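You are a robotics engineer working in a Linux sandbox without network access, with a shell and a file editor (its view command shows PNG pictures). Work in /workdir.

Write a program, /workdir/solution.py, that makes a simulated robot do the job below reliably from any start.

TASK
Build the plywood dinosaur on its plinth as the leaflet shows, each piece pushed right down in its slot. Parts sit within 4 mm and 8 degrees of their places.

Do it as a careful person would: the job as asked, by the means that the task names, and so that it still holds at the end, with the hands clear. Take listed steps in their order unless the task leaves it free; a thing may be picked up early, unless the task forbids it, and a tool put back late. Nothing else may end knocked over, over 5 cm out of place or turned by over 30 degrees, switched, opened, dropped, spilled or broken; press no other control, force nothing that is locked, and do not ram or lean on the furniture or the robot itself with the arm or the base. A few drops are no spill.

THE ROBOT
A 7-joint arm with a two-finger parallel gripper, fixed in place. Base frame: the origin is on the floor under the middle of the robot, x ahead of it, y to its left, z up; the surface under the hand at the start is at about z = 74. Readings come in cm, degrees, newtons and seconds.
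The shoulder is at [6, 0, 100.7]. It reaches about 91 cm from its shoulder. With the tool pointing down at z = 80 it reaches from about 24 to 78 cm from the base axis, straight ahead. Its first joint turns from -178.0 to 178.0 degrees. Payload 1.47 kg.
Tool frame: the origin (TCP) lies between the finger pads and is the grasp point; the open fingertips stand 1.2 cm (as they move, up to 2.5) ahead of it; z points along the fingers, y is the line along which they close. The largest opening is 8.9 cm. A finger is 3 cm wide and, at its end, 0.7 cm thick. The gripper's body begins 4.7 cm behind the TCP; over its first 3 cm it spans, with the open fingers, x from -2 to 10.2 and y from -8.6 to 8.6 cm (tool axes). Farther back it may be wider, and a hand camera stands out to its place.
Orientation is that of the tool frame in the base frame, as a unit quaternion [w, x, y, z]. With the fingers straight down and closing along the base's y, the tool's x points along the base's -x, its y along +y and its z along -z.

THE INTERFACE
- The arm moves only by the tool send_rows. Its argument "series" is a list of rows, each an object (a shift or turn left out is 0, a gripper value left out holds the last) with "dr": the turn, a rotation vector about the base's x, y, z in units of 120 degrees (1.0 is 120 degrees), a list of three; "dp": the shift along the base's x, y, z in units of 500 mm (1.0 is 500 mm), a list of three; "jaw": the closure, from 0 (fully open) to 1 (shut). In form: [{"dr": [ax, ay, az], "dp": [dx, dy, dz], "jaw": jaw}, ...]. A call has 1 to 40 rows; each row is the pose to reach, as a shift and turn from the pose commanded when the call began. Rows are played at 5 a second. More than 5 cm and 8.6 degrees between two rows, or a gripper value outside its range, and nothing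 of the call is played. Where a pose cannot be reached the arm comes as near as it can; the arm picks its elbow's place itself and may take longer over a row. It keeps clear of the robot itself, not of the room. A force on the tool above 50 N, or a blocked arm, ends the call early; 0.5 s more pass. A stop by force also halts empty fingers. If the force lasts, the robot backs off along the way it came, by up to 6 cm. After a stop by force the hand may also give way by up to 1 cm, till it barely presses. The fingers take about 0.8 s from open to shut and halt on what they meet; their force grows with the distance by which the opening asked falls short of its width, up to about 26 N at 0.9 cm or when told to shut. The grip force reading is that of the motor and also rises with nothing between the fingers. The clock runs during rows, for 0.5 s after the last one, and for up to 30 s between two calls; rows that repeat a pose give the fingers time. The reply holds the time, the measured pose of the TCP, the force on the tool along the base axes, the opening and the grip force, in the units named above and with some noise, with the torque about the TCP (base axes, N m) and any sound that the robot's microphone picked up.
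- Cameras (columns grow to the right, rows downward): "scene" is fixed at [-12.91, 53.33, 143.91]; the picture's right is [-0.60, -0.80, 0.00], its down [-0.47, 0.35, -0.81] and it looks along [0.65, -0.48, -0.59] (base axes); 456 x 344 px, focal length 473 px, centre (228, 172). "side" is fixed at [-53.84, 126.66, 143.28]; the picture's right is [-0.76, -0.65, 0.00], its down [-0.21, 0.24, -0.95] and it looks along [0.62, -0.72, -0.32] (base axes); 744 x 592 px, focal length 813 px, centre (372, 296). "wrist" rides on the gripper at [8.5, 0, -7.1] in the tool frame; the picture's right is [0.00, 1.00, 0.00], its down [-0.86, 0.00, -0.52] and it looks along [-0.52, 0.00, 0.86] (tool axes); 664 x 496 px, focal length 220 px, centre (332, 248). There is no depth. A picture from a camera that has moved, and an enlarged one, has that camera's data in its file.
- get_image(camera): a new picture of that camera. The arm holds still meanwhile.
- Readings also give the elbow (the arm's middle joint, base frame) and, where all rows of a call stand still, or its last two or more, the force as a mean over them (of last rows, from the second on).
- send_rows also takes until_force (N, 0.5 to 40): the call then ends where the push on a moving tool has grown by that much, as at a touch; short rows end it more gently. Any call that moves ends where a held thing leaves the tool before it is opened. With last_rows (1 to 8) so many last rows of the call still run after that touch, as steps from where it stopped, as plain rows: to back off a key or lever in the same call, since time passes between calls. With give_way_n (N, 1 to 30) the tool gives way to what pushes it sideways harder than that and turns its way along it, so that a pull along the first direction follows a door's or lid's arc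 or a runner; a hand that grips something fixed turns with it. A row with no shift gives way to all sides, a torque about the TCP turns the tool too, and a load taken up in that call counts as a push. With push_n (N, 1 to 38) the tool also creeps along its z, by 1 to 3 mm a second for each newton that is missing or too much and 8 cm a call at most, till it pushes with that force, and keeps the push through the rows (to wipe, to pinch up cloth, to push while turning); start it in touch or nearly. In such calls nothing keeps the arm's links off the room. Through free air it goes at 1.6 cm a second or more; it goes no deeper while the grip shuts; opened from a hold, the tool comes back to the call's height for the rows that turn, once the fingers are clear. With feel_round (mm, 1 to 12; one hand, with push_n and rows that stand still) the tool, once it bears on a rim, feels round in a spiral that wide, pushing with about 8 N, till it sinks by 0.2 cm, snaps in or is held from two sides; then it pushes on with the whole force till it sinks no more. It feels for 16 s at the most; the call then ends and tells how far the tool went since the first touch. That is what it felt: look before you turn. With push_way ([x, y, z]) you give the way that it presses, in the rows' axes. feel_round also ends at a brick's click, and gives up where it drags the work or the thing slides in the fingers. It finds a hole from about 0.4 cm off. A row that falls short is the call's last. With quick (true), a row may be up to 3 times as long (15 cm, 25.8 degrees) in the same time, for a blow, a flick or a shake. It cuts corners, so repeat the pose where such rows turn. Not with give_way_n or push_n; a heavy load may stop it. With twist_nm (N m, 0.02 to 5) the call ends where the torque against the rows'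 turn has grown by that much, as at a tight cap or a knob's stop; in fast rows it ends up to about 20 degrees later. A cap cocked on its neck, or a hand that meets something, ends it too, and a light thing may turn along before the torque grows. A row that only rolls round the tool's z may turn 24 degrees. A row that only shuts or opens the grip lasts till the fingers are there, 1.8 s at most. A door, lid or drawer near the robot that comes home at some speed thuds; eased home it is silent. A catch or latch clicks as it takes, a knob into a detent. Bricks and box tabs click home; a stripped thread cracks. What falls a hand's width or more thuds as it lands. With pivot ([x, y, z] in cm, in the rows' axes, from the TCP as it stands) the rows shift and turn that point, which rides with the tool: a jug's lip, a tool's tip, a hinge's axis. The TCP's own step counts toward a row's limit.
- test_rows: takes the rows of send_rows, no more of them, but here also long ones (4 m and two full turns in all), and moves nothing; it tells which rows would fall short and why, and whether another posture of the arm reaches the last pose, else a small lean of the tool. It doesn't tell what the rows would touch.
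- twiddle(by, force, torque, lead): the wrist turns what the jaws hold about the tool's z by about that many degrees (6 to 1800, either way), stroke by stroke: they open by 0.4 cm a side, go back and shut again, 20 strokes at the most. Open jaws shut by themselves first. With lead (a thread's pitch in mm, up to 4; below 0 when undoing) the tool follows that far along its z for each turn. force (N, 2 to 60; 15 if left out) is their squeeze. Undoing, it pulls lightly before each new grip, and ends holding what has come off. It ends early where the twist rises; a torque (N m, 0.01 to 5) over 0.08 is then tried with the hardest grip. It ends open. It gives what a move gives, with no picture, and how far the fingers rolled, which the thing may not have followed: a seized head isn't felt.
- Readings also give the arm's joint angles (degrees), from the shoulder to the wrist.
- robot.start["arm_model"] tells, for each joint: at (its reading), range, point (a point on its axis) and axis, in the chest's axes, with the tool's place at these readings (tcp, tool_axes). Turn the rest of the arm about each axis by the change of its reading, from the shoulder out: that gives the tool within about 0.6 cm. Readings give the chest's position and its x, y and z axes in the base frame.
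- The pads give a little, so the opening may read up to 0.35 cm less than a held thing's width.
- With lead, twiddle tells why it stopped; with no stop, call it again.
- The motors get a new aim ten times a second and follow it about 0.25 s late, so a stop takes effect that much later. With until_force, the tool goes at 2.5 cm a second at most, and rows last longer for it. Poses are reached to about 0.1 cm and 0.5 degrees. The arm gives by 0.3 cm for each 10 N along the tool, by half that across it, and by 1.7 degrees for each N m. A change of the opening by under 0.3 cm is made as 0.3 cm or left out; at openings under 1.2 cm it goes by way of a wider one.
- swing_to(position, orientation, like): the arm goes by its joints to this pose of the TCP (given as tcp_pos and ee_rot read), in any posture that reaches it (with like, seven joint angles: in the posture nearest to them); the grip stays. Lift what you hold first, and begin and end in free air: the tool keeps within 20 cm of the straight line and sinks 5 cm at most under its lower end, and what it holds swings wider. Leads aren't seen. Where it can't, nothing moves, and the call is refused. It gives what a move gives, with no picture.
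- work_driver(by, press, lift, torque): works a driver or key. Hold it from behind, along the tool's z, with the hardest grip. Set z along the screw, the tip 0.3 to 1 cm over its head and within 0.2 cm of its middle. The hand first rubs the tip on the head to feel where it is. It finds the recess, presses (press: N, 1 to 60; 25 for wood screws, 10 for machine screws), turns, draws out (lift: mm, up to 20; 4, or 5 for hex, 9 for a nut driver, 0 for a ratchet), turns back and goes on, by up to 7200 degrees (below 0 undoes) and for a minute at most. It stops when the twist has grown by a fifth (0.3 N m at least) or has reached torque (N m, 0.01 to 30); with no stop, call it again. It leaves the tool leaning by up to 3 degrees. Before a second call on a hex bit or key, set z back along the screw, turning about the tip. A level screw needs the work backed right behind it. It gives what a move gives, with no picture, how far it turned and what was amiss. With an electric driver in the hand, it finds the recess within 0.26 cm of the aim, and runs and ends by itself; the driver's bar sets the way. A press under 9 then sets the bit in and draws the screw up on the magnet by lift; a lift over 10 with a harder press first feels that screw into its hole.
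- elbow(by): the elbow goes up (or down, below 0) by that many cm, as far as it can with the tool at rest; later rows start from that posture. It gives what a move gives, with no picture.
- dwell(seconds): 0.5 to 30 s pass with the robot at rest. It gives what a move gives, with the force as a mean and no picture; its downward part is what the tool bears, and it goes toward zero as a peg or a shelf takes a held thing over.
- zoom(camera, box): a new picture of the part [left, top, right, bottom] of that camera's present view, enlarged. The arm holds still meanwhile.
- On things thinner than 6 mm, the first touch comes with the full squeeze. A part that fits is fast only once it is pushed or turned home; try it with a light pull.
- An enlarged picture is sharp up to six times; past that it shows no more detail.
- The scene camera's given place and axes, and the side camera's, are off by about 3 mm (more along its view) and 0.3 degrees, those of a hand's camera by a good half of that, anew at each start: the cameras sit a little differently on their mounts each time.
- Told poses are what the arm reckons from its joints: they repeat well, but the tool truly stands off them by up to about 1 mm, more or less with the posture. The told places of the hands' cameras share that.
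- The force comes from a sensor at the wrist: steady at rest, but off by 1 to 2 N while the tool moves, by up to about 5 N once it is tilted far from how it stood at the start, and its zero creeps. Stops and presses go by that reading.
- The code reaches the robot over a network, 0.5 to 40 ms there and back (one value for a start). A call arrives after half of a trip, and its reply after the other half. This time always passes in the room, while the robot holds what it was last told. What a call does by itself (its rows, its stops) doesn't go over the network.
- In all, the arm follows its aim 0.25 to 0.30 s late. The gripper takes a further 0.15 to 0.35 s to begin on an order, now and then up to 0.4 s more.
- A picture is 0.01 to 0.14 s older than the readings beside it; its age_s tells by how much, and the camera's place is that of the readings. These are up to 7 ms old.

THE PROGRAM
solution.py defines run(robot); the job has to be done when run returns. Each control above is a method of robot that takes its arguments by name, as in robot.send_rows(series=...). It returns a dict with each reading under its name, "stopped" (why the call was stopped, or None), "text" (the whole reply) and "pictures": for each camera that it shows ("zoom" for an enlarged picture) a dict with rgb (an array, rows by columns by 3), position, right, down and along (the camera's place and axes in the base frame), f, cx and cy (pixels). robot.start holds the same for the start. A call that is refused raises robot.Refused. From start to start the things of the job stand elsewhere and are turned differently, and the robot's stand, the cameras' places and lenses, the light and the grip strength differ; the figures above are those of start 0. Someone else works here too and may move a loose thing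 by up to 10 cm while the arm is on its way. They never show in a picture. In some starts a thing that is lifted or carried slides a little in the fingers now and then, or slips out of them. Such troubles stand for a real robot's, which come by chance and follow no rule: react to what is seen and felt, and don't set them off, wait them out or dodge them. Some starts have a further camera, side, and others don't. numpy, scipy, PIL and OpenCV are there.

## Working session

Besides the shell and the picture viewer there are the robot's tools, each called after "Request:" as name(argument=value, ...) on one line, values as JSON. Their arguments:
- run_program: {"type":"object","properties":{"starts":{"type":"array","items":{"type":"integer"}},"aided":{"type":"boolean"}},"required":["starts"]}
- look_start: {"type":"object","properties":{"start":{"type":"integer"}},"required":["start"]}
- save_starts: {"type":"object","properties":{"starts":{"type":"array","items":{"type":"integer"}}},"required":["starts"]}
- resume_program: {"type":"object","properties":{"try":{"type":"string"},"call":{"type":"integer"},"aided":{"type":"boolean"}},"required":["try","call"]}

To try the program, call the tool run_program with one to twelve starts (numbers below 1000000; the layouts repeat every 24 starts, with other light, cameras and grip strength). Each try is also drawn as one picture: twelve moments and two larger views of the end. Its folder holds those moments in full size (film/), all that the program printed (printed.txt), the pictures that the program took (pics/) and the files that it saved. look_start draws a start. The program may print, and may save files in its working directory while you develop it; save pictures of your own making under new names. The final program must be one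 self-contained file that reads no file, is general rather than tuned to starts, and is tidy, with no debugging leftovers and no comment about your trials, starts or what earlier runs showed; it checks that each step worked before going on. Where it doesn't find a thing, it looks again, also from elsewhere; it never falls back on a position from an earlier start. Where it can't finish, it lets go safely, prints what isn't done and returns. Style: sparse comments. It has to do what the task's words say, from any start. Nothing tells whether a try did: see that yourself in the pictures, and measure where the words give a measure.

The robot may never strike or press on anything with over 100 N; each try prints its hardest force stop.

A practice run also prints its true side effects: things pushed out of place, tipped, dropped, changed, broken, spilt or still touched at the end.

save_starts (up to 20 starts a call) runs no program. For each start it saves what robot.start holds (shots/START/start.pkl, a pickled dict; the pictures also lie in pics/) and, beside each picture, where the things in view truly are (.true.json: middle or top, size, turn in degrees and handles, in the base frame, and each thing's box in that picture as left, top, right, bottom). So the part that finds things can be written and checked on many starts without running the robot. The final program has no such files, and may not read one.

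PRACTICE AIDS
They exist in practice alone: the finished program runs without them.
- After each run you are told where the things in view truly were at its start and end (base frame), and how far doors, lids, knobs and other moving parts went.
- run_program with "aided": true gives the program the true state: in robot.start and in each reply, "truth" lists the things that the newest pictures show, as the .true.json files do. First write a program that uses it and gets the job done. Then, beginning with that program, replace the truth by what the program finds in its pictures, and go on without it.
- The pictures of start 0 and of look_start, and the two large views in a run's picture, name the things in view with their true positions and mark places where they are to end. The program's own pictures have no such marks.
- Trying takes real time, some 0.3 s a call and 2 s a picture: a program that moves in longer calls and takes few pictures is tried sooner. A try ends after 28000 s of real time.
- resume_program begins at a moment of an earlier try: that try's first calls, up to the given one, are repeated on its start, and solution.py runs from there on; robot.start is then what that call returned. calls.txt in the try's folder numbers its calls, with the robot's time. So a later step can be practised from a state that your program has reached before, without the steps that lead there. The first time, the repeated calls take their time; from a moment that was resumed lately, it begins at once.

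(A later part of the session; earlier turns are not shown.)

```bash
cd /workdir && cat src/l_job.py
```

```text
# ---------------------------------------------------------------- the job

HOVER = 1.6


class Job(Rescuer):
    def __init__(self, robot):
        super().__init__(robot)
        self.crowded, self.failures = True, 0
        self.gripped, self.source, self.sure = 0.0, None, True

    def look(self, piece, root, frame):
        """Fits a group from close by; tells whether it is where it was thought to be."""
        views = self.eyes.close_up(frame, piece, self.bodies)
        before = self.hold.local, root.world, piece.local
        self.fit(views, root)
        debug('  fit hold', offset(before[0], self.hold.local), 'root', offset(before[1], root.world)[[0, 1, 2, 5]], 'piece', offset(before[2], piece.local), scores(self, views, piece, root), show=(views, self.bodies))
        group = self.family(root)
        return views, match(views[:1], group, self.bodies) > 0.42 or match(views, group, self.bodies) > 0.6

    def take(self, piece, G):
        """Looks at a piece from just above and grips it; tells whether it is between the fingers."""
        arm, root = self.arm, self.root(piece)
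        debug('take', piece.name, apply(G, [0, 0, TIP]), G[:3, 2], arm.polar(piece.world @ G))
        top = apply(piece.world, piece.shape.corners)[:, 2].max()
        rise = top + 2.5 - apply(piece.world @ G, [0, 0, TIP])[2]
        arm.travel(moved(piece.world @ G, rise * UP), self.cruise(piece.world @ G), opening(piece))
        views, there = self.look(piece, root, self.around(piece, 3))
        if not (there and self.shows(views, piece)):
            place = piece.middle
            self.relocate(root)
            self.crowded = True
            if there and not piece.loose and np.linalg.norm(piece.middle - place) < 0.5:
                self.find(piece, place, True)
            return False
        arm.settle()
        arm.line(moved(piece.world @ G, (rise - 1.5) * UP))
        if not arm.line(piece.world @ G, 0.5, until_force=4):
            return False
        arm.grip(0)
        if abs(arm.width - piece.shape.thick) > 0.3:
            arm.grip(opening(piece))
            return False
        return True

    def lift(self, piece, G):
        arm, self.sure = self.arm, not piece.loose
        self.hold.local = at(z=TIP - 1) @ inv(pose(turn=turn_of(G)))
        piece.parent, piece.local = self.hold, inv(G @ self.hold.local)
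        self.gripped, self.source = arm.width, arm.pose
        arm.line(moved(arm.aim, 1.5 * UP), 0.6)
        shift = self.way_out(piece)
        if shift.any():
            debug('WAYOUT', shift)
            arm.line(moved(arm.aim, shift), 0.4, until_force=3)

    def let_go(self, piece):
        self.arm.grip(piece.shape.thick + 1.2)
        self.arm.line(moved(self.arm.aim, 5 * UP), 1.5, rest=1)

    def slide(self, root, shift):
        arm = self.arm
        piece, G = self.handle(root, shift)
        if G is None or not self.take(piece, G):
            return False
        start = arm.pose
        arm.line(moved(arm.aim, shift), 0.4, until_force=14)
        root.local = moved(root.local, (arm.pose - start)[:3, 3] * [1, 1, 0])
        debug('slid', (arm.pose - start)[:3, 3], arm.force)
        self.let_go(piece)
        views = self.eyes.close_up(self.around(root, 2), root, self.bodies)
        search(views, self.family(root), self.bodies, root, (0.8, 0.8, 0, 0, 0, 5), 2.5)
        self.fit(views, root)
        debug('  now off by', root.middle - self.origins[root], scores(self, views, piece, root), show=(views, self.bodies))
        return True

    def make_room(self):
        """Slides a rack a little where a piece is out of reach or would end up under the dinosaur."""
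        self.crowded = False
        for rack in [b for b in self.bodies if b.name in ('rib rack', 'plate rack')]:
            for _ in range(3):
                roots, shift = self.best_shift(rack)
                if not roots or np.linalg.norm(shift) < 0.5:
                    break
                all(self.slide(root, shift) for root in roots)

    def present(self, piece, goal):
        """Shows the held piece's face to a fixed camera, if its hold is in doubt or would be ill seen at the goal."""
        arm, eyes, now = self.arm, self.eyes, self.arm.pose
        radius, bearing, _, roll, _, pitch, _ = arm.polar(goal)
        changes = np.array(list(itertools.product((0, -20, 20), range(-90, 91, 30), (0, -25, 25))))
        poses = [arm.from_polar([min(radius, 52), bearing + b, 0, roll + r, lean, pitch, 0]) for b, r, lean in changes]
        poses = np.array([moved(T, self.cruise(T) * UP) for T in poses] + [goal])
        worths = []
        for arm.hand.local in poses:
            worths.append(max(eyes.worth(camera, piece, []) for camera in eyes.fixed))
        arm.hand.local = now
        merit = worths[:-1] * (1 - np.abs(changes) @ [0.008, 0.001, 0.005]) * np.isfinite(self.strain(poses[:-1], 0))
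        if merit.max() > (1.5 * worths[-1] if self.sure else 0):
            T, before = poses[np.argmax(merit)], self.hold.local
            arm.travel(T, max(self.cruise(), T[2, 3]))
            views = eyes.close_up(self.around(piece, 3), piece, self.bodies)
            self.fit_hold(views)
            debug('  presented', changes[np.argmax(merit)], np.array([merit.max(), worths[-1]]), offset(before, self.hold.local), scores(self, views, piece, piece)[:4], show=(views, self.bodies))

    def home(self, piece, T):
        """The hand's pose that puts the held piece at T."""
        return T @ inv(piece.world) @ self.arm.pose

    def align(self, piece, seat, turn):
        """Brings the held piece just over its slot, and gives the hand's pose with the piece home."""
        arm, root = self.arm, self.root(seat.base.piece)
        hover, unseen = seat.depth + HOVER, 0
        for attempt in range(8):
            goal = moved(self.home(piece, seat.world @ at(yaw=turn)), hover * UP)
            if np.linalg.norm((goal - arm.pose)[:2, 3]) > 2 or np.linalg.norm(offset(arm.pose, goal)[3:]) > 15:
                arm.travel(goal, self.cruise(goal), radius=39 if piece.name == 'backbone' else None,
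                           touch=seat.touch + 1)
            else:
                arm.line(goal, 1.0, rest=1, until_force=seat.touch + 1)
            if abs(arm.width - self.gripped) > 0.3 + 0.2 * (self.gripped - piece.shape.thick):
                raise Slip('the %s slipped from the fingers' % piece.name)
            frame = np.vstack([self.around(piece, 1), apply(seat.world, piece.shape.corners) - UP])
            views, there = self.look(piece, root, frame)
            arm.settle()
            if not there:
                self.relocate(root)
                self.crowded = True
            elif not self.shows(views, piece) and unseen < 2:
                debug('UNSEEN')
                hover, unseen = hover + 1.5, unseen + 1
            else:
                home = self.home(piece, seat.world @ at(yaw=turn))
                error = offset(arm.pose, moved(home, hover * UP))
                if np.linalg.norm(error[:3]) < 0.45 and np.linalg.norm(error[3:]) < 2 + 0.8 * attempt:
                    return home
        raise Misfit('the %s could not be lined up with its slot' % piece.name)

    def insert(self, home, seat, height):
        """Lowers the piece into its slot from a height, and works it in with small circles where it catches."""
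        arm = self.arm
        step, sink = (0.06, 0.15) if seat.delicate else (0.15, 0.3)

        def gap():
            return (arm.pose - home)[2, 3]

        calm = arm.force
        if not arm.line(moved(home, height * UP), 0.3, rest=2, until_force=seat.touch + 1) and gap() > seat.depth:
            return False
        radii, last = [0.14, 0.2, 0.28], np.inf
        for _ in range(7):
            arm.line(moved(arm.aim, -(gap() + (0 if seat.delicate else 0.2)) * UP), step, rest=1,
                     until_force=seat.touch)
            debug('  gap', (arm.pose - home)[:3, 3], arm.force - calm)
            stalled = last - gap() < 0.25
            radii = radii[1:] if stalled else radii
            if gap() < (0.55 if stalled else 0.22) or not radii:
                break
            last, centre = gap(), arm.aim
            turns = np.linspace(0, 1, 25)[1:]
            end = moved(centre, -sink * UP)
            arm.play([moved(centre, apply(at(yaw=1080 * k), [radii[0], 0, -sink * k])) for k in turns] + [end] * 2)
            debug('  wiggled %.2f' % radii[0], (arm.pose - home)[:3, 3], arm.force - calm)
            arm.line(moved(end, 0.015 * (arm.force - calm)))
        return gap() < 0.55

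    def place(self, piece, seat, turn):
        arm = self.arm
        for _ in range(4):
            if piece.name != 'backbone':
                self.present(piece, moved(self.home(piece, seat.world @ at(yaw=turn)), (seat.depth + HOVER) * UP))
            home = self.align(piece, seat, turn)
            if self.insert(home, seat, seat.depth + 0.3):
                piece.put(seat.base.piece, seat.world)
                seat.piece = piece
                return self.let_go(piece)
            debug('NOT IN')
            arm.line(moved(arm.aim, (seat.depth + HOVER - (arm.pose - home)[2, 3]) * UP), 0.5)
            self.sure = False
        raise Misfit('the %s does not go into its slot' % piece.name)

    def amiss(self, views, seats, lax=1.0):
        """Fits the pieces of these seats one by one, and gives the seats where they don't sit or aren't seen."""
        found = []
        for seat in seats:
            seat.piece.local = seat.local
            self.fit_either(views, seat.piece, IN_SLOT, (0, 0, 0, *seat.play, 0), (0.2, 0, 1.3, 0, 5, 0, 0))
            seat.seen = any(self.shows(views, piece) for piece in self.family(seat.piece))
            debug('  scores', seat.kind, scores(self, views, seat.piece, seat.piece)[:2 * len(views)])
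            if not (seat.seen and seat.sits(lax)):
                found.append(seat)
        debug('AMISS' if found else 'seated', [s.kind for s in found], show=(views, self.bodies))
        return found

    def inspect(self, seats, lax):
        """Like amiss, from all round."""
        plinth = self.bodies[0]
        for _ in range(3):
            frame = np.vstack([self.around(seat.piece, 2) for seat in seats])
            views = self.look_round(frame.mean(0), 0, frame)
            self.fit(views, plinth)
            if match(views, self.family(plinth), self.bodies) > 0.45:
                return self.amiss(views, seats, lax)
            self.relocate(plinth)
        raise Trouble('the dinosaur could not be checked')

    def press(self, seat):
        """Grips a piece that stands proud or askew, or one that sits on it, and works it down."""
        debug('PRESS', seat.kind, offset(seat.world, seat.piece.world))
        for piece in self.family(seat.piece):
            G = self.plan(piece, [piece.world], seat.push_x * (piece is seat.piece))[1]
            if G is not None and self.take(piece, G):
                home = seat.world @ inv(seat.piece.world) @ self.arm.pose
                self.insert(home, seat, max((self.arm.pose - home)[2, 3], 0) + 0.3)
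                seat.piece.local = seat.piece.rest = seat.local
                return self.let_go(piece)

    def retrieve(self, piece, place, close=False):
        """Finds a piece that has got away; one that has dropped into a slot of its own is pressed down there."""
        self.find(piece, place, close)
        for seat in self.seats:
            if seat.catch(piece):
                return self.press(seat)

    def mend(self, seats):
        """Looks these seats over and presses down what doesn't sit; a piece that has left its seat is found."""
        for lax in (1.0, 1.15, 1.3, 1.45):
            wrong = self.inspect(seats, lax)
            if not wrong:
                return
            seat = wrong[0]
            debug('MEND', seat.kind, seat.seen)
            if seat.seen:
                self.press(seat)
            elif not self.family(seat.piece)[1:]:
                self.retrieve(seat.piece, seat.piece.middle, True)
            if not seat.piece:
                return
        raise Trouble('the %s does not sit right' % seat.kind)

    def withdraw(self, width, back):
        self.arm.grip(width)
        self.arm.line(back, 0.5, until_force=4)
        self.arm.line(moved(self.arm.aim, 4 * UP), 1.5)

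    def scoop(self, piece, scoop):
        """Gets a loose piece between the pads and lifts it; tells whether that worked."""
        arm, G = self.arm, scoop.pinch.G
        debug('SCOOP', piece.name, scoop.angle, TIP - scoop.pinch.near, G[:3, 2], arm.polar(piece.world @ G @ scoop.ready))
        above = moved(piece.world @ G @ scoop.ready, 2.5 * UP)
        if not (arm.travel(above, self.cruise(above), scoop.width) and self.spot(piece)):
            return False
        arm.settle()
        F = piece.world @ G
        ready = F @ scoop.ready
        arm.line(moved(ready, 0.7 * UP), 0.6, rest=1, until_force=3)
        arm.settle()
        if not arm.line(ready, 0.1, rest=1, until_force=2):
            short = (arm.pose - ready)[2, 3] + 0.1
            debug('  short', short)
            if short > 0.6:
                return False
            F = moved(F, short * UP)
            arm.line(F @ scoop.ready)
        arm.line(F @ scoop.under, 0.2, rest=1, until_force=3)
        arm.grip(0)
        arm.line(F @ scoop.raised, 0.3, rest=1)
        if abs(arm.width - piece.shape.thick) > 0.3:
            self.withdraw(scoop.width, arm.aim @ at(z=-2.5))
            return False
        self.lift(piece, G)
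        return True

    def clasp(self, piece, width, G):
        """Grips a lying piece by its rim with the very fingertips and lifts it; tells whether that worked."""
        arm, wide = self.arm, min(width + 1.4, 8.9)
        debug('CLASP', piece.name, width, G[:3, 3], G[:3, 1], arm.polar(piece.world @ G))
        above = moved(piece.world @ G @ at(z=-2.5), UP)
        if not (arm.travel(above, self.cruise(above), wide) and self.spot(piece)):
            return False
        arm.settle()
        H = piece.world @ G
        arm.line(H @ at(z=-2.5), rest=1)
        arm.settle()
        # The fingertips come forward as they close.
        stroke = finger_tip(width) - finger_tip(wide)
        arm.line(H @ at(z=stroke - piece.shape.thick - 0.3), 0.5, until_force=3)
        arm.line(H @ at(z=stroke + 0.25), 0.1, rest=1, until_force=2)
        deep = offset(H, arm.pose)[2] - stroke
        debug('  deep', deep)
        if deep > -0.4:
            arm.line(H @ at(z=min(deep, 0.15) - 0.08), rest=1)
            arm.grip(0)
            if abs(arm.width - width) < 0.5 + 0.1 * width:
                self.lift(piece, G)
                return True
        self.withdraw(wide, H @ at(z=-2.5))
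        return False

    def set_down(self, home):
        """Lowers the held piece till it touches, with the hand at about home."""
        arm = self.arm
        arm.line(moved(home, 0.6 * UP), 0.4, until_force=3)
        arm.line(moved(home, -0.8 * UP), 0.1, until_force=2)
        debug('  set down', (arm.pose - home)[:3, 3])
        arm.line(moved(arm.aim, 0.04 * UP))

    def carry(self, piece, width, G, T, base=None):
        """Carries a loose piece by its rim to the pose T, by sight if that is on a base's edge;
        tells whether it is there."""
        arm = self.arm
        if not self.clasp(piece, width, G):
            return False
        if base:
            self.set_down(self.align(piece, Seat(piece.name, footing(base), inv(base.world) @ T, 0.2), 0))
        else:
            arm.travel(moved(T @ G, 1.5 * UP), self.cruise(T @ G))
            self.set_down(T @ G)
        self.set_loose(piece, moved(piece.world, (T - piece.world)[2, 3] * UP))
        self.withdraw(min(width + 1.4, 8.9), moved(arm.aim, UP))
        return self.spot(piece)

    def tip_over(self, piece, home):
        """Lays the pinched piece on its face."""
        arm = self.arm
        debug('TIP', piece.name, arm.polar(home))
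        arm.travel(moved(home, 1.5 * UP), self.cruise(home))
        self.set_down(home)
        self.set_loose(piece, piece.world)
        self.withdraw(piece.shape.thick + 1.2, arm.aim @ at(z=-3.5))

    def drag(self, piece, H, shift, presses):
        """Moves a loose piece by about this shift with the closed fingertips."""
        arm, above, place = self.arm, moved(H, 2.5 * UP), piece.middle
        debug('DRAG', piece.name, arm.polar(H), shift, presses)
        if arm.travel(above, self.cruise(above), 0) and self.spot(piece):
            arm.settle()
            H = moved(H, piece.middle - place)
            if presses:
                self.set_down(H)
                arm.line(moved(arm.aim, -0.16 * UP))
            else:
                arm.line(H, 0.4, until_force=3)
            start = arm.pose
            arm.line(moved(arm.aim, shift), 0.3, until_force=7)
            debug('  dragged', (arm.pose - start)[:3, 3])
            self.set_loose(piece, moved(piece.world, (arm.pose - start)[:3, 3] * [1, 1, 0]))
            arm.line(moved(arm.aim, 2 * UP), 0.5)

    def bring_out(self, piece, whim):
        """Moves a loose piece into the open in any way that it can be had; tells whether it is known to be there."""
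        noise = [whim * self.rng.random() + (0 if p.far > TIP + 1.8 else np.inf) for p in pinches(piece.shape)]
        cost, scoop, _ = self.best_scoop(piece, np.array(noise))
        home = self.tipping(piece, scoop.pinch.G) if scoop else None
        carry = self.best_clearing(piece, whim) if home is None or abs(piece.world[2, 1]) > 0.7 else None
        if carry:
            debug('BRING', carry[2][:3, 3])
            return self.carry(piece, *carry)
        if home is None:
            drag = self.best_drag(piece, whim)
            if not drag:
                raise Blocked('the fallen %s cannot be reached where it lies' % piece.name)
            self.drag(piece, *drag)
        elif self.scoop(piece, scoop):
            self.tip_over(piece, home)
        return False

    def rescue(self, piece, seat):
        """Takes one step toward holding a loose piece fit for its seat; gives the turn at the seat once it does.
        A piece that lies flat is first laid on a base with its edge sticking out, and one that is hemmed in
        or the wrong way up is first brought into the open. Each failure varies the choices more."""
        whim = self.failures
        costs, turns = self.seatable(piece, seat)
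        costs += whim * self.rng.random(len(costs))
        cost, scoop, i = self.best_scoop(piece, costs)
        berth = self.best_berth(piece, costs, whim) if cost > 5 and piece.shape.thick < 1 else (np.inf,)
        debug('rescue', cost, berth[0], dump=(self, piece, seat))
        try:
            if berth[0] + 3 < cost:
                known = self.carry(piece, *berth[1:])
            elif not scoop:
                known = self.bring_out(piece, whim)
            elif self.scoop(piece, scoop):
                return turns[i]
            else:
                known = False
        except Slip:
            if self.family(self.hold):
                raise
            known = False
        if not known:
            self.find(piece, piece.middle, True)
            self.failures += 1

    def fetch(self, seat):
        """One try at getting hold of a piece for a seat, fallen ones first: the piece and its turn at the seat."""
        spares = self.spares(seat)
        for piece in [b for b in spares if b.loose]:
            try:
                return piece, self.rescue(piece, seat)
            except Blocked:
                if len(spares) == 1:
                    raise
        _, piece, G, turn = self.choose(seat)
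        if G is None:
            raise Blocked('no grasp suits the %s' % piece.name)
        if not self.take(piece, G):
            return piece, None
        self.lift(piece, G)
        return piece, turn

    def fill(self, seat):
        """Brings a piece to a seat, whatever happens to it on the way, and sees that it sits."""
        self.failures = 0
        for _ in range(30):
            try:
                if self.crowded:
                    self.make_room()
                piece, turn = self.fetch(seat)
                if turn is None:
                    continue
                self.place(piece, seat, turn)
                views, _ = self.look(piece, self.bodies[0], self.around(piece, 2))
                doubtful = self.amiss(views, [s for s in (seat.base, seat) if s.base])
                return self.mend(doubtful) if doubtful else None
            except Slip:
                debug('SLIPPED', self.arm.pose[:3, 3], self.arm.width)
                for piece in self.family(self.hold):
                    self.retrieve(piece, self.arm.pose[:3, 3])
                if seat.piece:
                    return self.mend([seat])
            except Misfit:
                piece = self.family(self.hold)[0]
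                home = self.tipping(piece, inv(piece.world) @ self.arm.pose)
                if home is None or self.failures > 5:
                    raise
                self.failures += 3
                self.tip_over(piece, home)
                self.find(piece, piece.middle, True)
        raise Blocked('the %s could not be picked up' % seat.kind)

    def advance(self):
        """Fills one seat of the leaflet's first unfinished step."""
        empty = [seat for seat in self.seats if seat.piece is None]
        ready = [seat for seat in empty if seat.step == empty[0].step]
        for seat in ready[:-1]:
            debug('=====', seat.kind)
            with contextlib.suppress(Blocked):
                return self.fill(seat)
        debug('=====', ready[-1].kind)
        self.fill(ready[-1])

    def build(self):
        self.survey()
        for _ in range(2 * len(self.seats)):
            if not all(seat.piece for seat in self.seats):
                self.advance()
                continue
            debug('===== final')
            self.mend(self.seats)
            if all(seat.piece for seat in self.seats):
                return
        raise Trouble('pieces keep coming out')

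    def stand_clear(self):
        """Sets down what the hand holds where it came from, and rises."""
        arm = self.arm
        if self.family(self.hold):
            with contextlib.suppress(Trouble, Slip):
                arm.travel(moved(self.source, -UP), self.cruise(self.source))
            arm.grip(arm.width + 1.2)
        arm.line(moved(arm.aim, max(self.cruise() - arm.aim[2, 3], 0) * UP), 2.0)


def run(robot):
    job = Job(robot)
    try:
        job.build()
        print('The dinosaur is built.')
    except (Trouble, Slip, robot.Refused) as trouble:
        debug('TROUBLE', trouble)
        print('Not finished: %s.' % trouble)
        print('Still to be fitted:', ', '.join(s.kind for s in job.seats if not s.piece) if job.seats else 'all')
    job.stand_clear()
```

```bash
cd /workdir && cat src/a_head.py src/b_shape.py src/c_kit.py src/d_vision.py
```

```text
"""Builds the plywood dinosaur. Lengths are in cm, angles in degrees, forces in N."""
import contextlib
import functools
import itertools

import cv2
import numpy as np
from scipy import ndimage
from scipy.spatial import ConvexHull
from scipy.spatial.transform import Rotation

UP = np.array([0.0, 0.0, 1.0])


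# ---------------------------------------------------------------- geometry

def unit(v):
    v = np.asarray(v, float)
    return v / (np.linalg.norm(v, axis=-1, keepdims=True) + 1e-12)


def pose(shift=(0, 0, 0), turn=(0, 0, 0)):
    T = np.eye(4)
    T[:3, :3] = Rotation.from_rotvec(np.array(turn, float), degrees=True).as_matrix()
    T[:3, 3] = shift
    return T


def at(x=0.0, y=0.0, z=0.0, yaw=0.0):
    return pose((x, y, z), (0, 0, yaw))


def inv(T):
    U = np.eye(4)
    U[:3, :3] = T[:3, :3].T
    U[:3, 3] = -T[:3, :3].T @ T[:3, 3]
    return U


def apply(T, points):
    return np.asarray(points, float) @ T[:3, :3].T + T[:3, 3]


def turn_of(T):
    return Rotation.from_matrix(T[:3, :3]).as_rotvec(degrees=True)


def offset(A, B):
    """Shift and turn that take A to B, in A's axes."""
    D = inv(A) @ B
    return np.r_[D[:3, 3], turn_of(D)]


def heading(v):
    return float(np.degrees(np.arctan2(v[1], v[0])))


def wrap(angle):
    return (angle + 180.0) % 360.0 - 180.0


def moved(T, shift):
    U = T.copy()
    U[..., :3, 3] += shift
    return U


def cheapest(costs, test):
    """The index of the lowest cost that passes the test, which takes many indices at once, or None."""
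    order = np.argsort(costs, axis=None)[:np.isfinite(costs).sum()]
    for part in np.split(order, [40, 200, *range(600, len(order), 600)]):
        index = np.unravel_index(part, costs.shape)
        passed = test(*index)
        if passed.any():
            return tuple(i[passed][0] for i in index)


class Shape:
    """An outline in the x-z plane, extruded along y, with the mouths of slots on its top."""

    def __init__(self, outline, thick, colour=None, mouths=()):
        o = np.array(outline, float)
        if np.sum(o[:, 0] * np.roll(o[:, 1], -1) - o[:, 1] * np.roll(o[:, 0], -1)) < 0:
            o = o[::-1]
        self.outline, self.thick, self.colour = o, thick, colour
        self.low = np.array([o[:, 0].min(), -thick / 2, o[:, 1].min()])
        self.high = np.array([o[:, 0].max(), thick / 2, o[:, 1].max()])
        self.middle = (self.low + self.high) / 2
        self.corners = np.array(list(itertools.product(*zip(self.low, self.high))))
        self.symmetric = bool(abs(self.middle[0]) < 0.01)
        v = np.c_[o[:, 0], np.zeros(len(o)), o[:, 1]]
        w = np.roll(v, -1, 0)
        rim = unit(np.cross(w - v, [0, -1, 0]))
        side = np.tile([0.0, 1.0, 0.0], (len(o), 1))
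        half = side * thick / 2
        sharp = np.sum(rim * np.roll(rim, 1, 0), 1) < 0.9
        edges = [np.c_[v + half, w + half, rim, side, np.ones(len(o))],
                 np.c_[v - half, w - half, rim, -side, np.ones(len(o))],
                 np.c_[v - half, v + half, rim, np.roll(rim, 1, 0), sharp]]
        for (x, y, dx, dy), (extra, deep) in itertools.product(mouths, ((0.32, 0), (0.04, 0.14))):
            c = np.array([[x + i * (dx + extra) / 2, y + j * (dy + extra) / 2, self.high[2] - deep]
                          for i, j in ((-1, -1), (1, -1), (1, 1), (-1, 1))])
            edges.append(np.c_[c, np.roll(c, -1, 0), np.tile(3 * UP, (4, 2)), np.ones(4)])
        self.edges = np.vstack(edges)
        self.rim = rim
        self.cache = {}

    def edge_points(self, step):
        """Points along all edges: place, tangent, the two faces' normals, sharpness."""
        step = 2 ** (round(2 * np.log2(max(step, 0.06))) / 2)
        if step not in self.cache:
            a, b = self.edges[:, :3], self.edges[:, 3:6]
            count = np.round(np.linalg.norm(b - a, axis=1) / step).astype(int)
            e = np.repeat(np.arange(len(a)), count)
            s = np.concatenate([(np.arange(n) + 0.5) / n for n in count if n])[:, None]
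            self.cache[step] = np.c_[a[e] + s * (b - a)[e], unit(b - a)[e], self.edges[e, 6:]]
        return self.cache[step]

    def face_points(self, step=None):
        """Points spread over all faces, with their normals."""
        size = self.high - self.low
        step = step or np.sqrt((size[0] * size[2] + size[0] * size[1]) / 160)
        if ('faces', step) not in self.cache:
            x, z = np.meshgrid(*[np.arange(self.low[i] + step / 2, self.high[i], step) for i in (0, 2)])
            flat = np.c_[x.ravel(), z.ravel()]
            flat = flat[self.contains(flat)]
            rows = [np.c_[flat[:, 0], np.full(len(flat), s * self.thick / 2), flat[:, 1],
                          np.tile([0, s, 0], (len(flat), 1))] for s in (-1, 1)]
            across = max(1, round(self.thick / step))
            for a, b, n in zip(self.outline, np.roll(self.outline, -1, 0), self.rim):
                along = round(np.linalg.norm(b - a) / step)
                for i, j in itertools.product(range(along), range(across)):
                    p = a + (b - a) * (i + 0.5) / along
                    rows.append([[p[0], ((j + 0.5) / across - 0.5) * self.thick, p[1], *n]])
            self.cache['faces', step] = np.vstack(rows)
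        return self.cache['faces', step]

    def contains(self, flat):
        a, b = self.outline, np.roll(self.outline, -1, 0)
        x, z = flat[:, :1], flat[:, 1:]
        spans = (a[:, 1] > z) != (b[:, 1] > z)
        cut = a[:, 0] + (z - a[:, 1]) * (b - a)[:, 0] / ((b - a)[:, 1] + 1e-12)
        return np.sum(spans & (x < cut), 1) % 2 == 1

    def blocks(self, points, eye):
        """Which lines from points to the eye (own axes) pass through the shape."""
        ray = eye - points + 1e-9
        s0, s1 = (self.low - points) / ray, (self.high - points) / ray
        enter = np.maximum(np.minimum(s0, s1).max(1), 0)
        leave = np.minimum(np.maximum(s0, s1).min(1), 1)
        hit = enter < leave
        if len(self.outline) > 4 and hit.any():
            p = (points + enter[:, None] * ray)[hit][:, ::2]
            d = ((leave - enter)[:, None] * ray)[hit][:, None, ::2]
            a = self.outline[None] - p[:, None]
            e = (np.roll(self.outline, -1, 0) - self.outline)[None]
            det = d[..., 0] * e[..., 1] - d[..., 1] * e[..., 0] + 1e-15
            s = (a[..., 0] * e[..., 1] - a[..., 1] * e[..., 0]) / det
            t = (a[..., 0] * d[..., 1] - a[..., 1] * d[..., 0]) / det
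            hit[hit] = np.any((s > 0) & (s < 1) & (t > 0) & (t < 1), 1) | self.contains(p + d[:, 0] / 2)
        return hit


def mirrored(half):
    return half + [(-x, z) for x, z in half[::-1] if x]


def block(length, width, height, colour=None, mouths=()):
    """A box on the table; its lowest edges are lost in shadow and left out."""
    shape = Shape([(-length / 2, 0), (length / 2, 0), (length / 2, height), (-length / 2, height)],
                  width, colour, mouths)
    shape.edges = shape.edges[np.maximum(shape.edges[:, 2], shape.edges[:, 5]) > 0]
    return shape


class Body:
    """A thing, or a bare frame, whose pose is kept relative to a parent."""

    def __init__(self, name, shape=None, parent=None, local=None):
        self.name, self.shape, self.parent = name, shape, parent
        self.local = self.rest = np.eye(4) if local is None else local

    @property
    def world(self):
        return self.local if self.parent is None else self.parent.world @ self.local

    @property
    def middle(self):
        return apply(self.world, self.shape.middle)

    @property
    def loose(self):
        return self.parent.name == 'loose'

    def put(self, parent, world):
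        self.parent = parent
        self.local = self.rest = inv(parent.world) @ world

    def chain(self):
        return [self] + (self.parent.chain() if self.parent else [])


# ---------------------------------------------------------------- the kit

PLY = 0.6


def notch(depth, z=0.0):
    return [(0, z + depth), (0.32, z + depth), (0.32, z + 0.14), (0.46, z)]


def leg(inner, outer, arch, shoulder):
    return Shape(mirrored([
        (0, 4.7), (arch, 4.5), (inner - 0.1, 3.4), (inner, 0.1), (inner + 0.1, 0), (outer - 0.1, 0),
        (outer, 0.1), (outer, 1.8), (outer + 0.4, 4.2), (outer + 0.4, 5), (outer - 0.1, 6.8), (shoulder, 8),
        (1.2, 8.1), (0.47, 7.97), (0.32, 7.8), (0.32, 6.4), (0, 6.4)]), PLY, 'leg')


def rib_top(z):
    return [(2.5, z - 0.4), (2.26, z - 0.32), (2.12, z - 0.44), (2.12, z - 1.3), (1.48, z - 1.3),
            (1.48, z - 0.23), (1.3, z), (0, z)]


def easel(width, length, lean, depth):
    """A board that leans back, and the space of its prop; only the board's edges show."""
    top = (length * np.sin(np.radians(lean)), length * np.cos(np.radians(lean)) + 0.6)
    shape = Shape([(0, 0.6), (depth, 0.6), top], width, 'print')
    shape.edges = shape.edges[np.maximum(shape.edges[:, 0], shape.edges[:, 3]) < depth]
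    return shape


SHAPES = {
    'narrow leg': leg(1.9, 3.3, 1.1, 2.2),
    'wide leg': leg(2.5, 4.3, 1.7, 3.0),
    'fern': Shape(mirrored([
        (0, 0), (0.8, 0), (0.9, 0.1), (0.9, 1.6), (2.2, 2.6), (2.8, 3.8), (2.8, 4.1), (2, 3.9), (1.9, 5.7),
        (0.8, 4.4), (0.6, 5.7), (0, 6.6)]), PLY, 'teal'),
    'backbone': Shape([
        (-15.9, 4.5), (-15.8, 4.6), (-14.2, 4.6), (-14.1, 4.5), (-14.1, 3.1), (-12, 3.1), (-10, 4.1),
        (-7.5, 5.6), (-5.46, 6.64), (-5.32, 6.57), (-5.32, 5.3), (-4.68, 5.3), (-4.68, 6.9), (-4.54, 7.1),
        (-2.5, 8), (-0.46, 8.48), (-0.32, 8.4), (-0.32, 7), (0.32, 7), (0.32, 8.56), (0.46, 8.7), (2.5, 9),
        (4.54, 9), (4.68, 8.86), (4.68, 7.4), (5.32, 7.4), (5.32, 8.82), (5.46, 8.95), (7.5, 8.7),
        (9.54, 8.12), (9.68, 7.96), (9.68, 6.4), (10.32, 6.4), (10.32, 7.75), (10.46, 7.85), (13.5, 6.8),
        (16.54, 6.12), (16.68, 5.94), (16.68, 5), (17.32, 5), (17.32, 5.78), (17.46, 5.9), (20.74, 5.82),
        (20.88, 5.67), (20.88, 4.8), (21.52, 4.8), (21.52, 5.64), (21.66, 5.78), (24.7, 5.5), (24.7, 5),
        (21.7, 3.6), (18, 3.1), (14.5, 2.4), (11.7, 1.2), (9.7, 0), (7.96, 0), (7.82, 0.14), (7.82, 1.4),
        (7.18, 1.4), (7.18, 0.14), (7.04, 0), (-7.04, 0), (-7.18, 0.14), (-7.18, 1.4), (-7.82, 1.4),
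        (-7.82, 0.14), (-7.96, 0), (-8.7, 0), (-11, 0.6), (-14.7, 1), (-15.9, 1.8)], PLY, 'birch'),
    'head': Shape([
        (-4.8, 0.7), (-4.5, 0.2), (-3.8, 0), (1.5, 0), (1.9, 0.7), (1.9, 2.1), (1.3, 3), (0.2, 3.4),
        (-1.2, 3.2), (-2.76, 2.32), (-4.4, 1.9), (-4.8, 1.3)], 1.84, 'green'),
    'small rib': Shape(mirrored(notch(1.4, 2.4) + [
        (1.5, 2.4), (2.2, 1.6), (2.5, 0), (3.4, 0), (4, 2.2), (4, 3), (3.2, 5.2)] + rib_top(7)), PLY, 'birch'),
    'large rib': Shape(mirrored(notch(1.4, 3.8) + [
        (1.5, 3.8), (3.1, 3), (3.4, 0), (4.3, 0), (4.9, 3.6), (4.9, 4.4), (4.1, 6.6)] + rib_top(8.4)),
        PLY, 'green'),
    'yellow plate': Shape(mirrored(notch(1) + [
        (1.2, 0), (1.7, 2.2), (1.7, 2.5), (1.25, 3.25), (0.4, 4.3), (0, 4.5)]), PLY, 'yellow'),
    'orange plate': Shape(mirrored(notch(1) + [
        (1.2, 0), (2.1, 2.2), (2.1, 2.5), (1.6, 3.95), (0.4, 5.4), (0, 5.6)]), PLY, 'orange'),
    'tail spikes': Shape(mirrored(notch(1) + [
        (1.2, 0), (2.7, 6.05), (2.7, 6.4), (2.4, 6.3), (0.8, 3.7), (0, 3.5)]), PLY, 'red'),
    'plinth': block(29, 13, 2, 'blue', [
        (-10, 2.6, PLY, 1.4), (-10, -2.6, PLY, 1.4), (5, 3.4, PLY, 1.8), (5, -3.4, PLY, 1.8),
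        (11.8, -4.2, 1.8, PLY)]),
    'rib rack': block(23.5, 17, 2, 'rack'),
    'plate rack': block(20.5, 20, 1.8, 'rack'),
    'backbone rack': block(28, 6, 1.8, 'rack'),
    'leaflet': easel(42, 29.7, 30.5, 17),
}

# What each rack holds: kind, x, y and the height of its foot.
STOCK = {
    'rib rack': [('narrow leg', -6, 6.5, 0.8), ('wide leg', 5.5, 6.5, 0.8),
                 ('large rib', -5.8, 0, 0.8), ('large rib', 5.8, 0, 0.8),
                 ('small rib', -5.5, -6.5, 0.8), ('small rib', 5.5, -6.5, 0.8)],
    'plate rack': [('yellow plate', -7.5, -8.25, 0.9), ('orange plate', 0, -8.25, 0.9),
                   ('yellow plate', 7.5, -8.25, 0.9), ('orange plate', -7.5, -2.75, 0.9),
                   ('yellow plate', 0, -2.75, 0.9), ('orange plate', 7.5, -2.75, 0.9),
                   ('yellow plate', -7.5, 2.75, 0.9), ('orange plate', 0, 2.75, 0.9),
                   ('tail spikes', 7.5, 2.75, 0.9), ('fern', -3.75, 8.25, 0.9), ('tail spikes', 3.75, 8.25, 0.9)],
    'backbone rack': [('backbone', 1.2, 0, 0.9)],
}

# Mean and spread of ln(R/G), ln(B/G) and ln(G), less those of the table top.
COLOURS = {
    'table': ((0.0, 0.0, -0.15), (0.04, 0.05, 0.45)),
    'blue': ((-0.09, 0.12, -0.15), (0.03, 0.035, 0.4)),
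    'green': ((-0.31, -0.46, -0.7), (0.09, 0.13, 0.5)),
    'rack': ((0.26, -0.25, -0.8), (0.05, 0.07, 0.4)),
    'birch': ((0.15, -0.24, -0.45), (0.04, 0.055, 0.35)),
    'leg': ((0.35, -0.42, -0.95), (0.055, 0.09, 0.45)),
    'yellow': ((0.22, -0.87, -0.65), (0.06, 0.25, 0.5)),
    'orange': ((0.6, -0.62, -1.05), (0.1, 0.18, 0.5)),
    'red': ((0.72, -0.09, -1.45), (0.2, 0.09, 0.55)),
    'teal': ((-0.56, -0.02, -1.0), (0.18, 0.07, 0.55)),
}


def finger_tip(width):
    return np.sqrt(5.5 ** 2 - (width / 2 - 0.9) ** 2) - 3.0


def hand_screens(T, width):
    """Fingers and palm, a little oversize, as shapes that hide things from a camera."""
    w, tip = width / 2 + 0.02, finger_tip(width)
    pad = Shape([(w, tip + 0.1), (w + 0.8, tip + 0.1), (w + 0.8, tip - 3.9), (w, tip - 3.9)], 3.4)
    link = Shape([(w + 0.5, tip - 0.6), (w + 1.5, tip - 0.6), (w + 1.5, tip - 3), (w + 2.4, tip - 3.5),
                  (w + 5.6, -5), (w + 5.6, -9), (w, -9), (w, tip - 3.5)], 2.6)
    palm = Shape([(-2.2, -4.6), (2.2, -4.6), (3.6, -10), (4, -22), (-6, -22), (-6, -8), (-2.8, -8)], 11)
    return [(palm, T)] + [(s, T @ at(yaw=a)) for s in (pad, link) for a in (90, -90)]


# ---------------------------------------------------------------- fitting models to pictures

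class View:
    """A picture. mount and slack are the errors of the camera's told pose, lasting and for this picture."""

    def __init__(self, picture, mount, screens=()):
        self.rgb, self.mount, self.screens = picture['rgb'], mount, list(screens)
        self.f = float(picture['f'])
        self.centre = np.array([picture['cx'], picture['cy']]) - 0.5
        self.size = np.array(self.rgb.shape[1::-1])
        axes = np.array([picture['right'], picture['down'], picture['along']]).T
        self.told = np.eye(4)
        self.told[:3, :3] = Rotation.from_matrix(axes).as_matrix()
        self.told[:3, 3] = picture['position']
        self.slack = Body('slack')
        self.levels = {}

    @property
    def world(self):
        return self.told @ self.mount.local @ self.slack.local

    def level(self, blur):
        if blur not in self.levels:
            self.levels[blur] = cv2.GaussianBlur(np.sqrt(self.rgb.astype(np.float32) + 12), (0, 0), blur)
        return self.levels[blur]

    def project(self, points):
        v = apply(inv(self.world), points)
        depth = np.maximum(v[..., 2:], 1e-3)
        return self.f * v[..., :2] / depth + self.centre, depth[..., 0]

    def inside(self, pixels, margin=3):
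        return np.all((pixels > margin) & (pixels < self.size - 1 - margin), -1)

    def scale(self, point):
        return self.f / max(self.project(point)[1], 5.0)

    def clear(self, points, bodies):
        eye = self.world[:3, 3]
        free = np.ones(len(points), bool)
        for shape, T in self.screens + [(b.shape, b.world) for b in bodies]:
            U = inv(T)
            free &= ~shape.blocks(apply(U, points), apply(U, eye))
        return free


def read(image, pixels):
    p = pixels.reshape(len(pixels), -1, 2).astype(np.float32)
    out = cv2.remap(image, p[..., 0], p[..., 1], cv2.INTER_LINEAR, borderMode=cv2.BORDER_REPLICATE)
    return out.reshape(pixels.shape[:-1] + image.shape[2:])


class Edges:
    """The edges of some bodies that a view should show, and the picture's contrast across them."""

    def __init__(self, view, bodies, others, reach, spacing=4.0, blur=0.8):
        self.view, self.bodies = view, bodies
        eye = view.world[:3, 3]
        rows = []
        for i, body in enumerate(bodies):
            T = body.world
            e = body.shape.edge_points(spacing / view.scale(body.middle))
            look = unit(apply(inv(T), eye) - e[:, :3])
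            f1, f2 = np.sum(e[:, 6:9] * look, 1), np.sum(e[:, 9:12] * look, 1)
            contour = np.minimum(f1, f2) < 0
            keep = (np.maximum(f1, f2) > 0.02) & (contour | (e[:, 12] > 0))
            keep &= np.abs(np.sum(e[:, 3:6] * look, 1)) < 0.96
            keep &= view.inside(view.project(apply(T, e[:, :3]))[0])
            lifted = apply(T, e[:, :3] + 0.03 * (e[:, 6:9] + e[:, 9:12]))
            rows.append(np.c_[e[:, :3], apply(T, e[:, :3]), e[:, 3:6] @ T[:3, :3].T, lifted,
                              contour, np.full(len(e), i)][keep])
        rows = np.vstack(rows)
        rows = rows[view.clear(rows[:, 9:12], others)]
        self.points, self.contour, self.owner = rows[:, :3], rows[:, 12] > 0, rows[:, 13].astype(int)
        self.pixels = view.project(rows[:, 3:6])[0]
        along = unit(view.project(rows[:, 3:6] + 0.01 * rows[:, 6:9])[0] - self.pixels)
        self.normal = along[:, ::-1] * [1, -1]
        self.step = blur / 1.6
        n = int(reach / self.step) + 2
        self.steps = np.arange(-n, n + 1) * self.step
        self.contrast = np.zeros((len(rows), len(self.steps)), np.float32)
        if len(rows):
            line = self.pixels[:, None] + self.steps[None, :, None] * self.normal[:, None]
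            a, b, c = [read(view.level(blur), line + k * 1.8 * blur * along[:, None]) for k in (-1, 0, 1)]
            across = np.linalg.norm(np.gradient(a + b + c, axis=1), axis=2) * 1.6 / 3
            slope = np.linalg.norm(a - c, axis=2) / 3.6
            self.contrast = np.maximum(across - slope, 0) * view.inside(line, 1)
            self.floor = 2.5 * np.quantile(across, 0.3) + 0.01

    def linearise(self, free):
        """Where each point lies along its normal now, and how that changes with the free poses."""
        X = np.zeros_like(self.points)
        for i, body in enumerate(self.bodies):
            X[self.owner == i] = apply(body.world, self.points[self.owner == i])
        C = self.view.world
        pixels, depth = self.view.project(X)
        g = np.c_[self.normal * self.view.f, -np.sum(self.normal * (pixels - self.view.centre), 1)]
        g = (g / depth[:, None]) @ C[:3, :3].T
        J = np.zeros((len(X), 6 * len(free)))
        for k, node in enumerate(free):
            if node in (self.view.mount, self.view.slack):
                T, sign = C, -np.ones(len(X))
            else:
                T, sign = node.world, np.array([node in b.chain() for b in self.bodies], float)[self.owner]
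            if sign.any():
                J[:, 6 * k:6 * k + 6] = sign[:, None] * np.c_[
                    g @ T[:3, :3], np.radians(np.cross(X - T[:3, 3], g) @ T[:3, :3])]
        return np.sum(self.normal * (pixels - self.pixels), 1), J

    def peaks(self, count=4):
        g = self.contrast
        top = (g[:, 1:-1] > g[:, :-2]) & (g[:, 1:-1] >= g[:, 2:]) & (g[:, 1:-1] > self.floor)
        height = np.where(top, g[:, 1:-1], 0)
        j = np.argsort(-height, 1)[:, :count]
        i = np.arange(len(g))[:, None]
        a, b, c = g[i, j], g[i, j + 1], g[i, j + 2]
        place = self.steps[j + 1] + self.step * np.clip((a - c) / (2 * (a - 2 * b + c) - 1e-9), -1, 1)
        return place, height[i, j] / (height[i, j] + 2 * self.floor)


def search(views, bodies, others, node, spans, blur=1.6):
    """Moves node to where, within spans along its own axes, the edges match best."""
    spans = np.array(spans, float)
    sets = []
    for view in views:
        e = Edges(view, bodies, others, 1, 5.0, blur)
        if len(e.points) > 5:
            J = e.linearise([node])[1]
            reach = min(float(np.max(np.abs(J) @ spans)) + 2, 150)
            sets.append((Edges(view, bodies, others, reach, 5.0, blur), J))
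    if not sets:
        return
    speed = np.max([np.quantile(np.abs(J), 0.9, axis=0) for _, J in sets], 0)
    counts = np.ceil(spans * speed / (1.3 * blur))
    while np.prod(2 * counts + 1) > 30000:
        counts[np.argmax(counts)] -= 1
    grid = np.array(list(itertools.product(*[np.linspace(-s, s, int(2 * n + 1)) if n else [0.0]
                                             for s, n in zip(spans, counts)])), np.float32)
    score = np.zeros(len(grid))
    for e, J in sets:
        strength = e.contrast / (e.contrast + 3 * e.floor)
        skip = 1 + len(J) // 400
        for row, j in zip(strength[::skip], (J[::skip] / e.step).astype(np.float32)):
            score += skip * row[np.clip(np.rint(grid @ j).astype(int) + len(row) // 2, 0, len(row) - 1)]
    score *= 1 - 0.04 * np.sum((grid / (spans + 1e-9)) ** 2, 1)
    best = grid[np.argmax(score)]
    node.local = node.local @ pose(best[:3], best[3:])


def refine(views, bodies, others, free, reaches=(4.0, 2.0), prior=None):
    """Least squares on the nearest edges. free maps bodies and mounts to their six spreads."""
    nodes = list(free)
    start = {n: (prior or {}).get(n, n.local.copy()) for n in nodes}
    spread = np.maximum(np.concatenate([free[n] for n in nodes]), 1e-5)
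    for reach in reaches:
        sets = [e for e in (Edges(v, bodies, others, reach + 1) for v in views) if len(e.points)]
        found = [e.peaks() for e in sets]
        for width in np.geomspace(reach, max(reach / 3, 1.0), 5):
            H = np.diag(spread ** -2.0)
            rhs = -np.concatenate([offset(start[n], n.local) for n in nodes]) / spread ** 2
            for e, (place, strength) in zip(sets, found):
                now, J = e.linearise(nodes)
                miss = place - now[:, None]
                weight = strength / (1 + (miss / (0.6 * width)) ** 2) ** 2
                pick = np.arange(len(now)), np.argmax(weight, 1)
                H += J.T @ (J * weight[pick][:, None])
                rhs += J.T @ (weight[pick] * miss[pick])
            for n, d in zip(nodes, np.linalg.solve(H, rhs).reshape(-1, 6)):
                n.local = n.local @ pose(d[:3], d[3:])


def match(views, bodies, others):
    """The share of the bodies' expected edge points that the pictures show."""
    found = total = 0
    for view in views:
        e = Edges(view, bodies, others, 3)
        if len(e.points):
            place, strength = e.peaks()
            found += np.any((np.abs(place) < 1.3) & (strength > 0.42), 1).sum()
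            total += len(place)
    return found / (total + 3)
```

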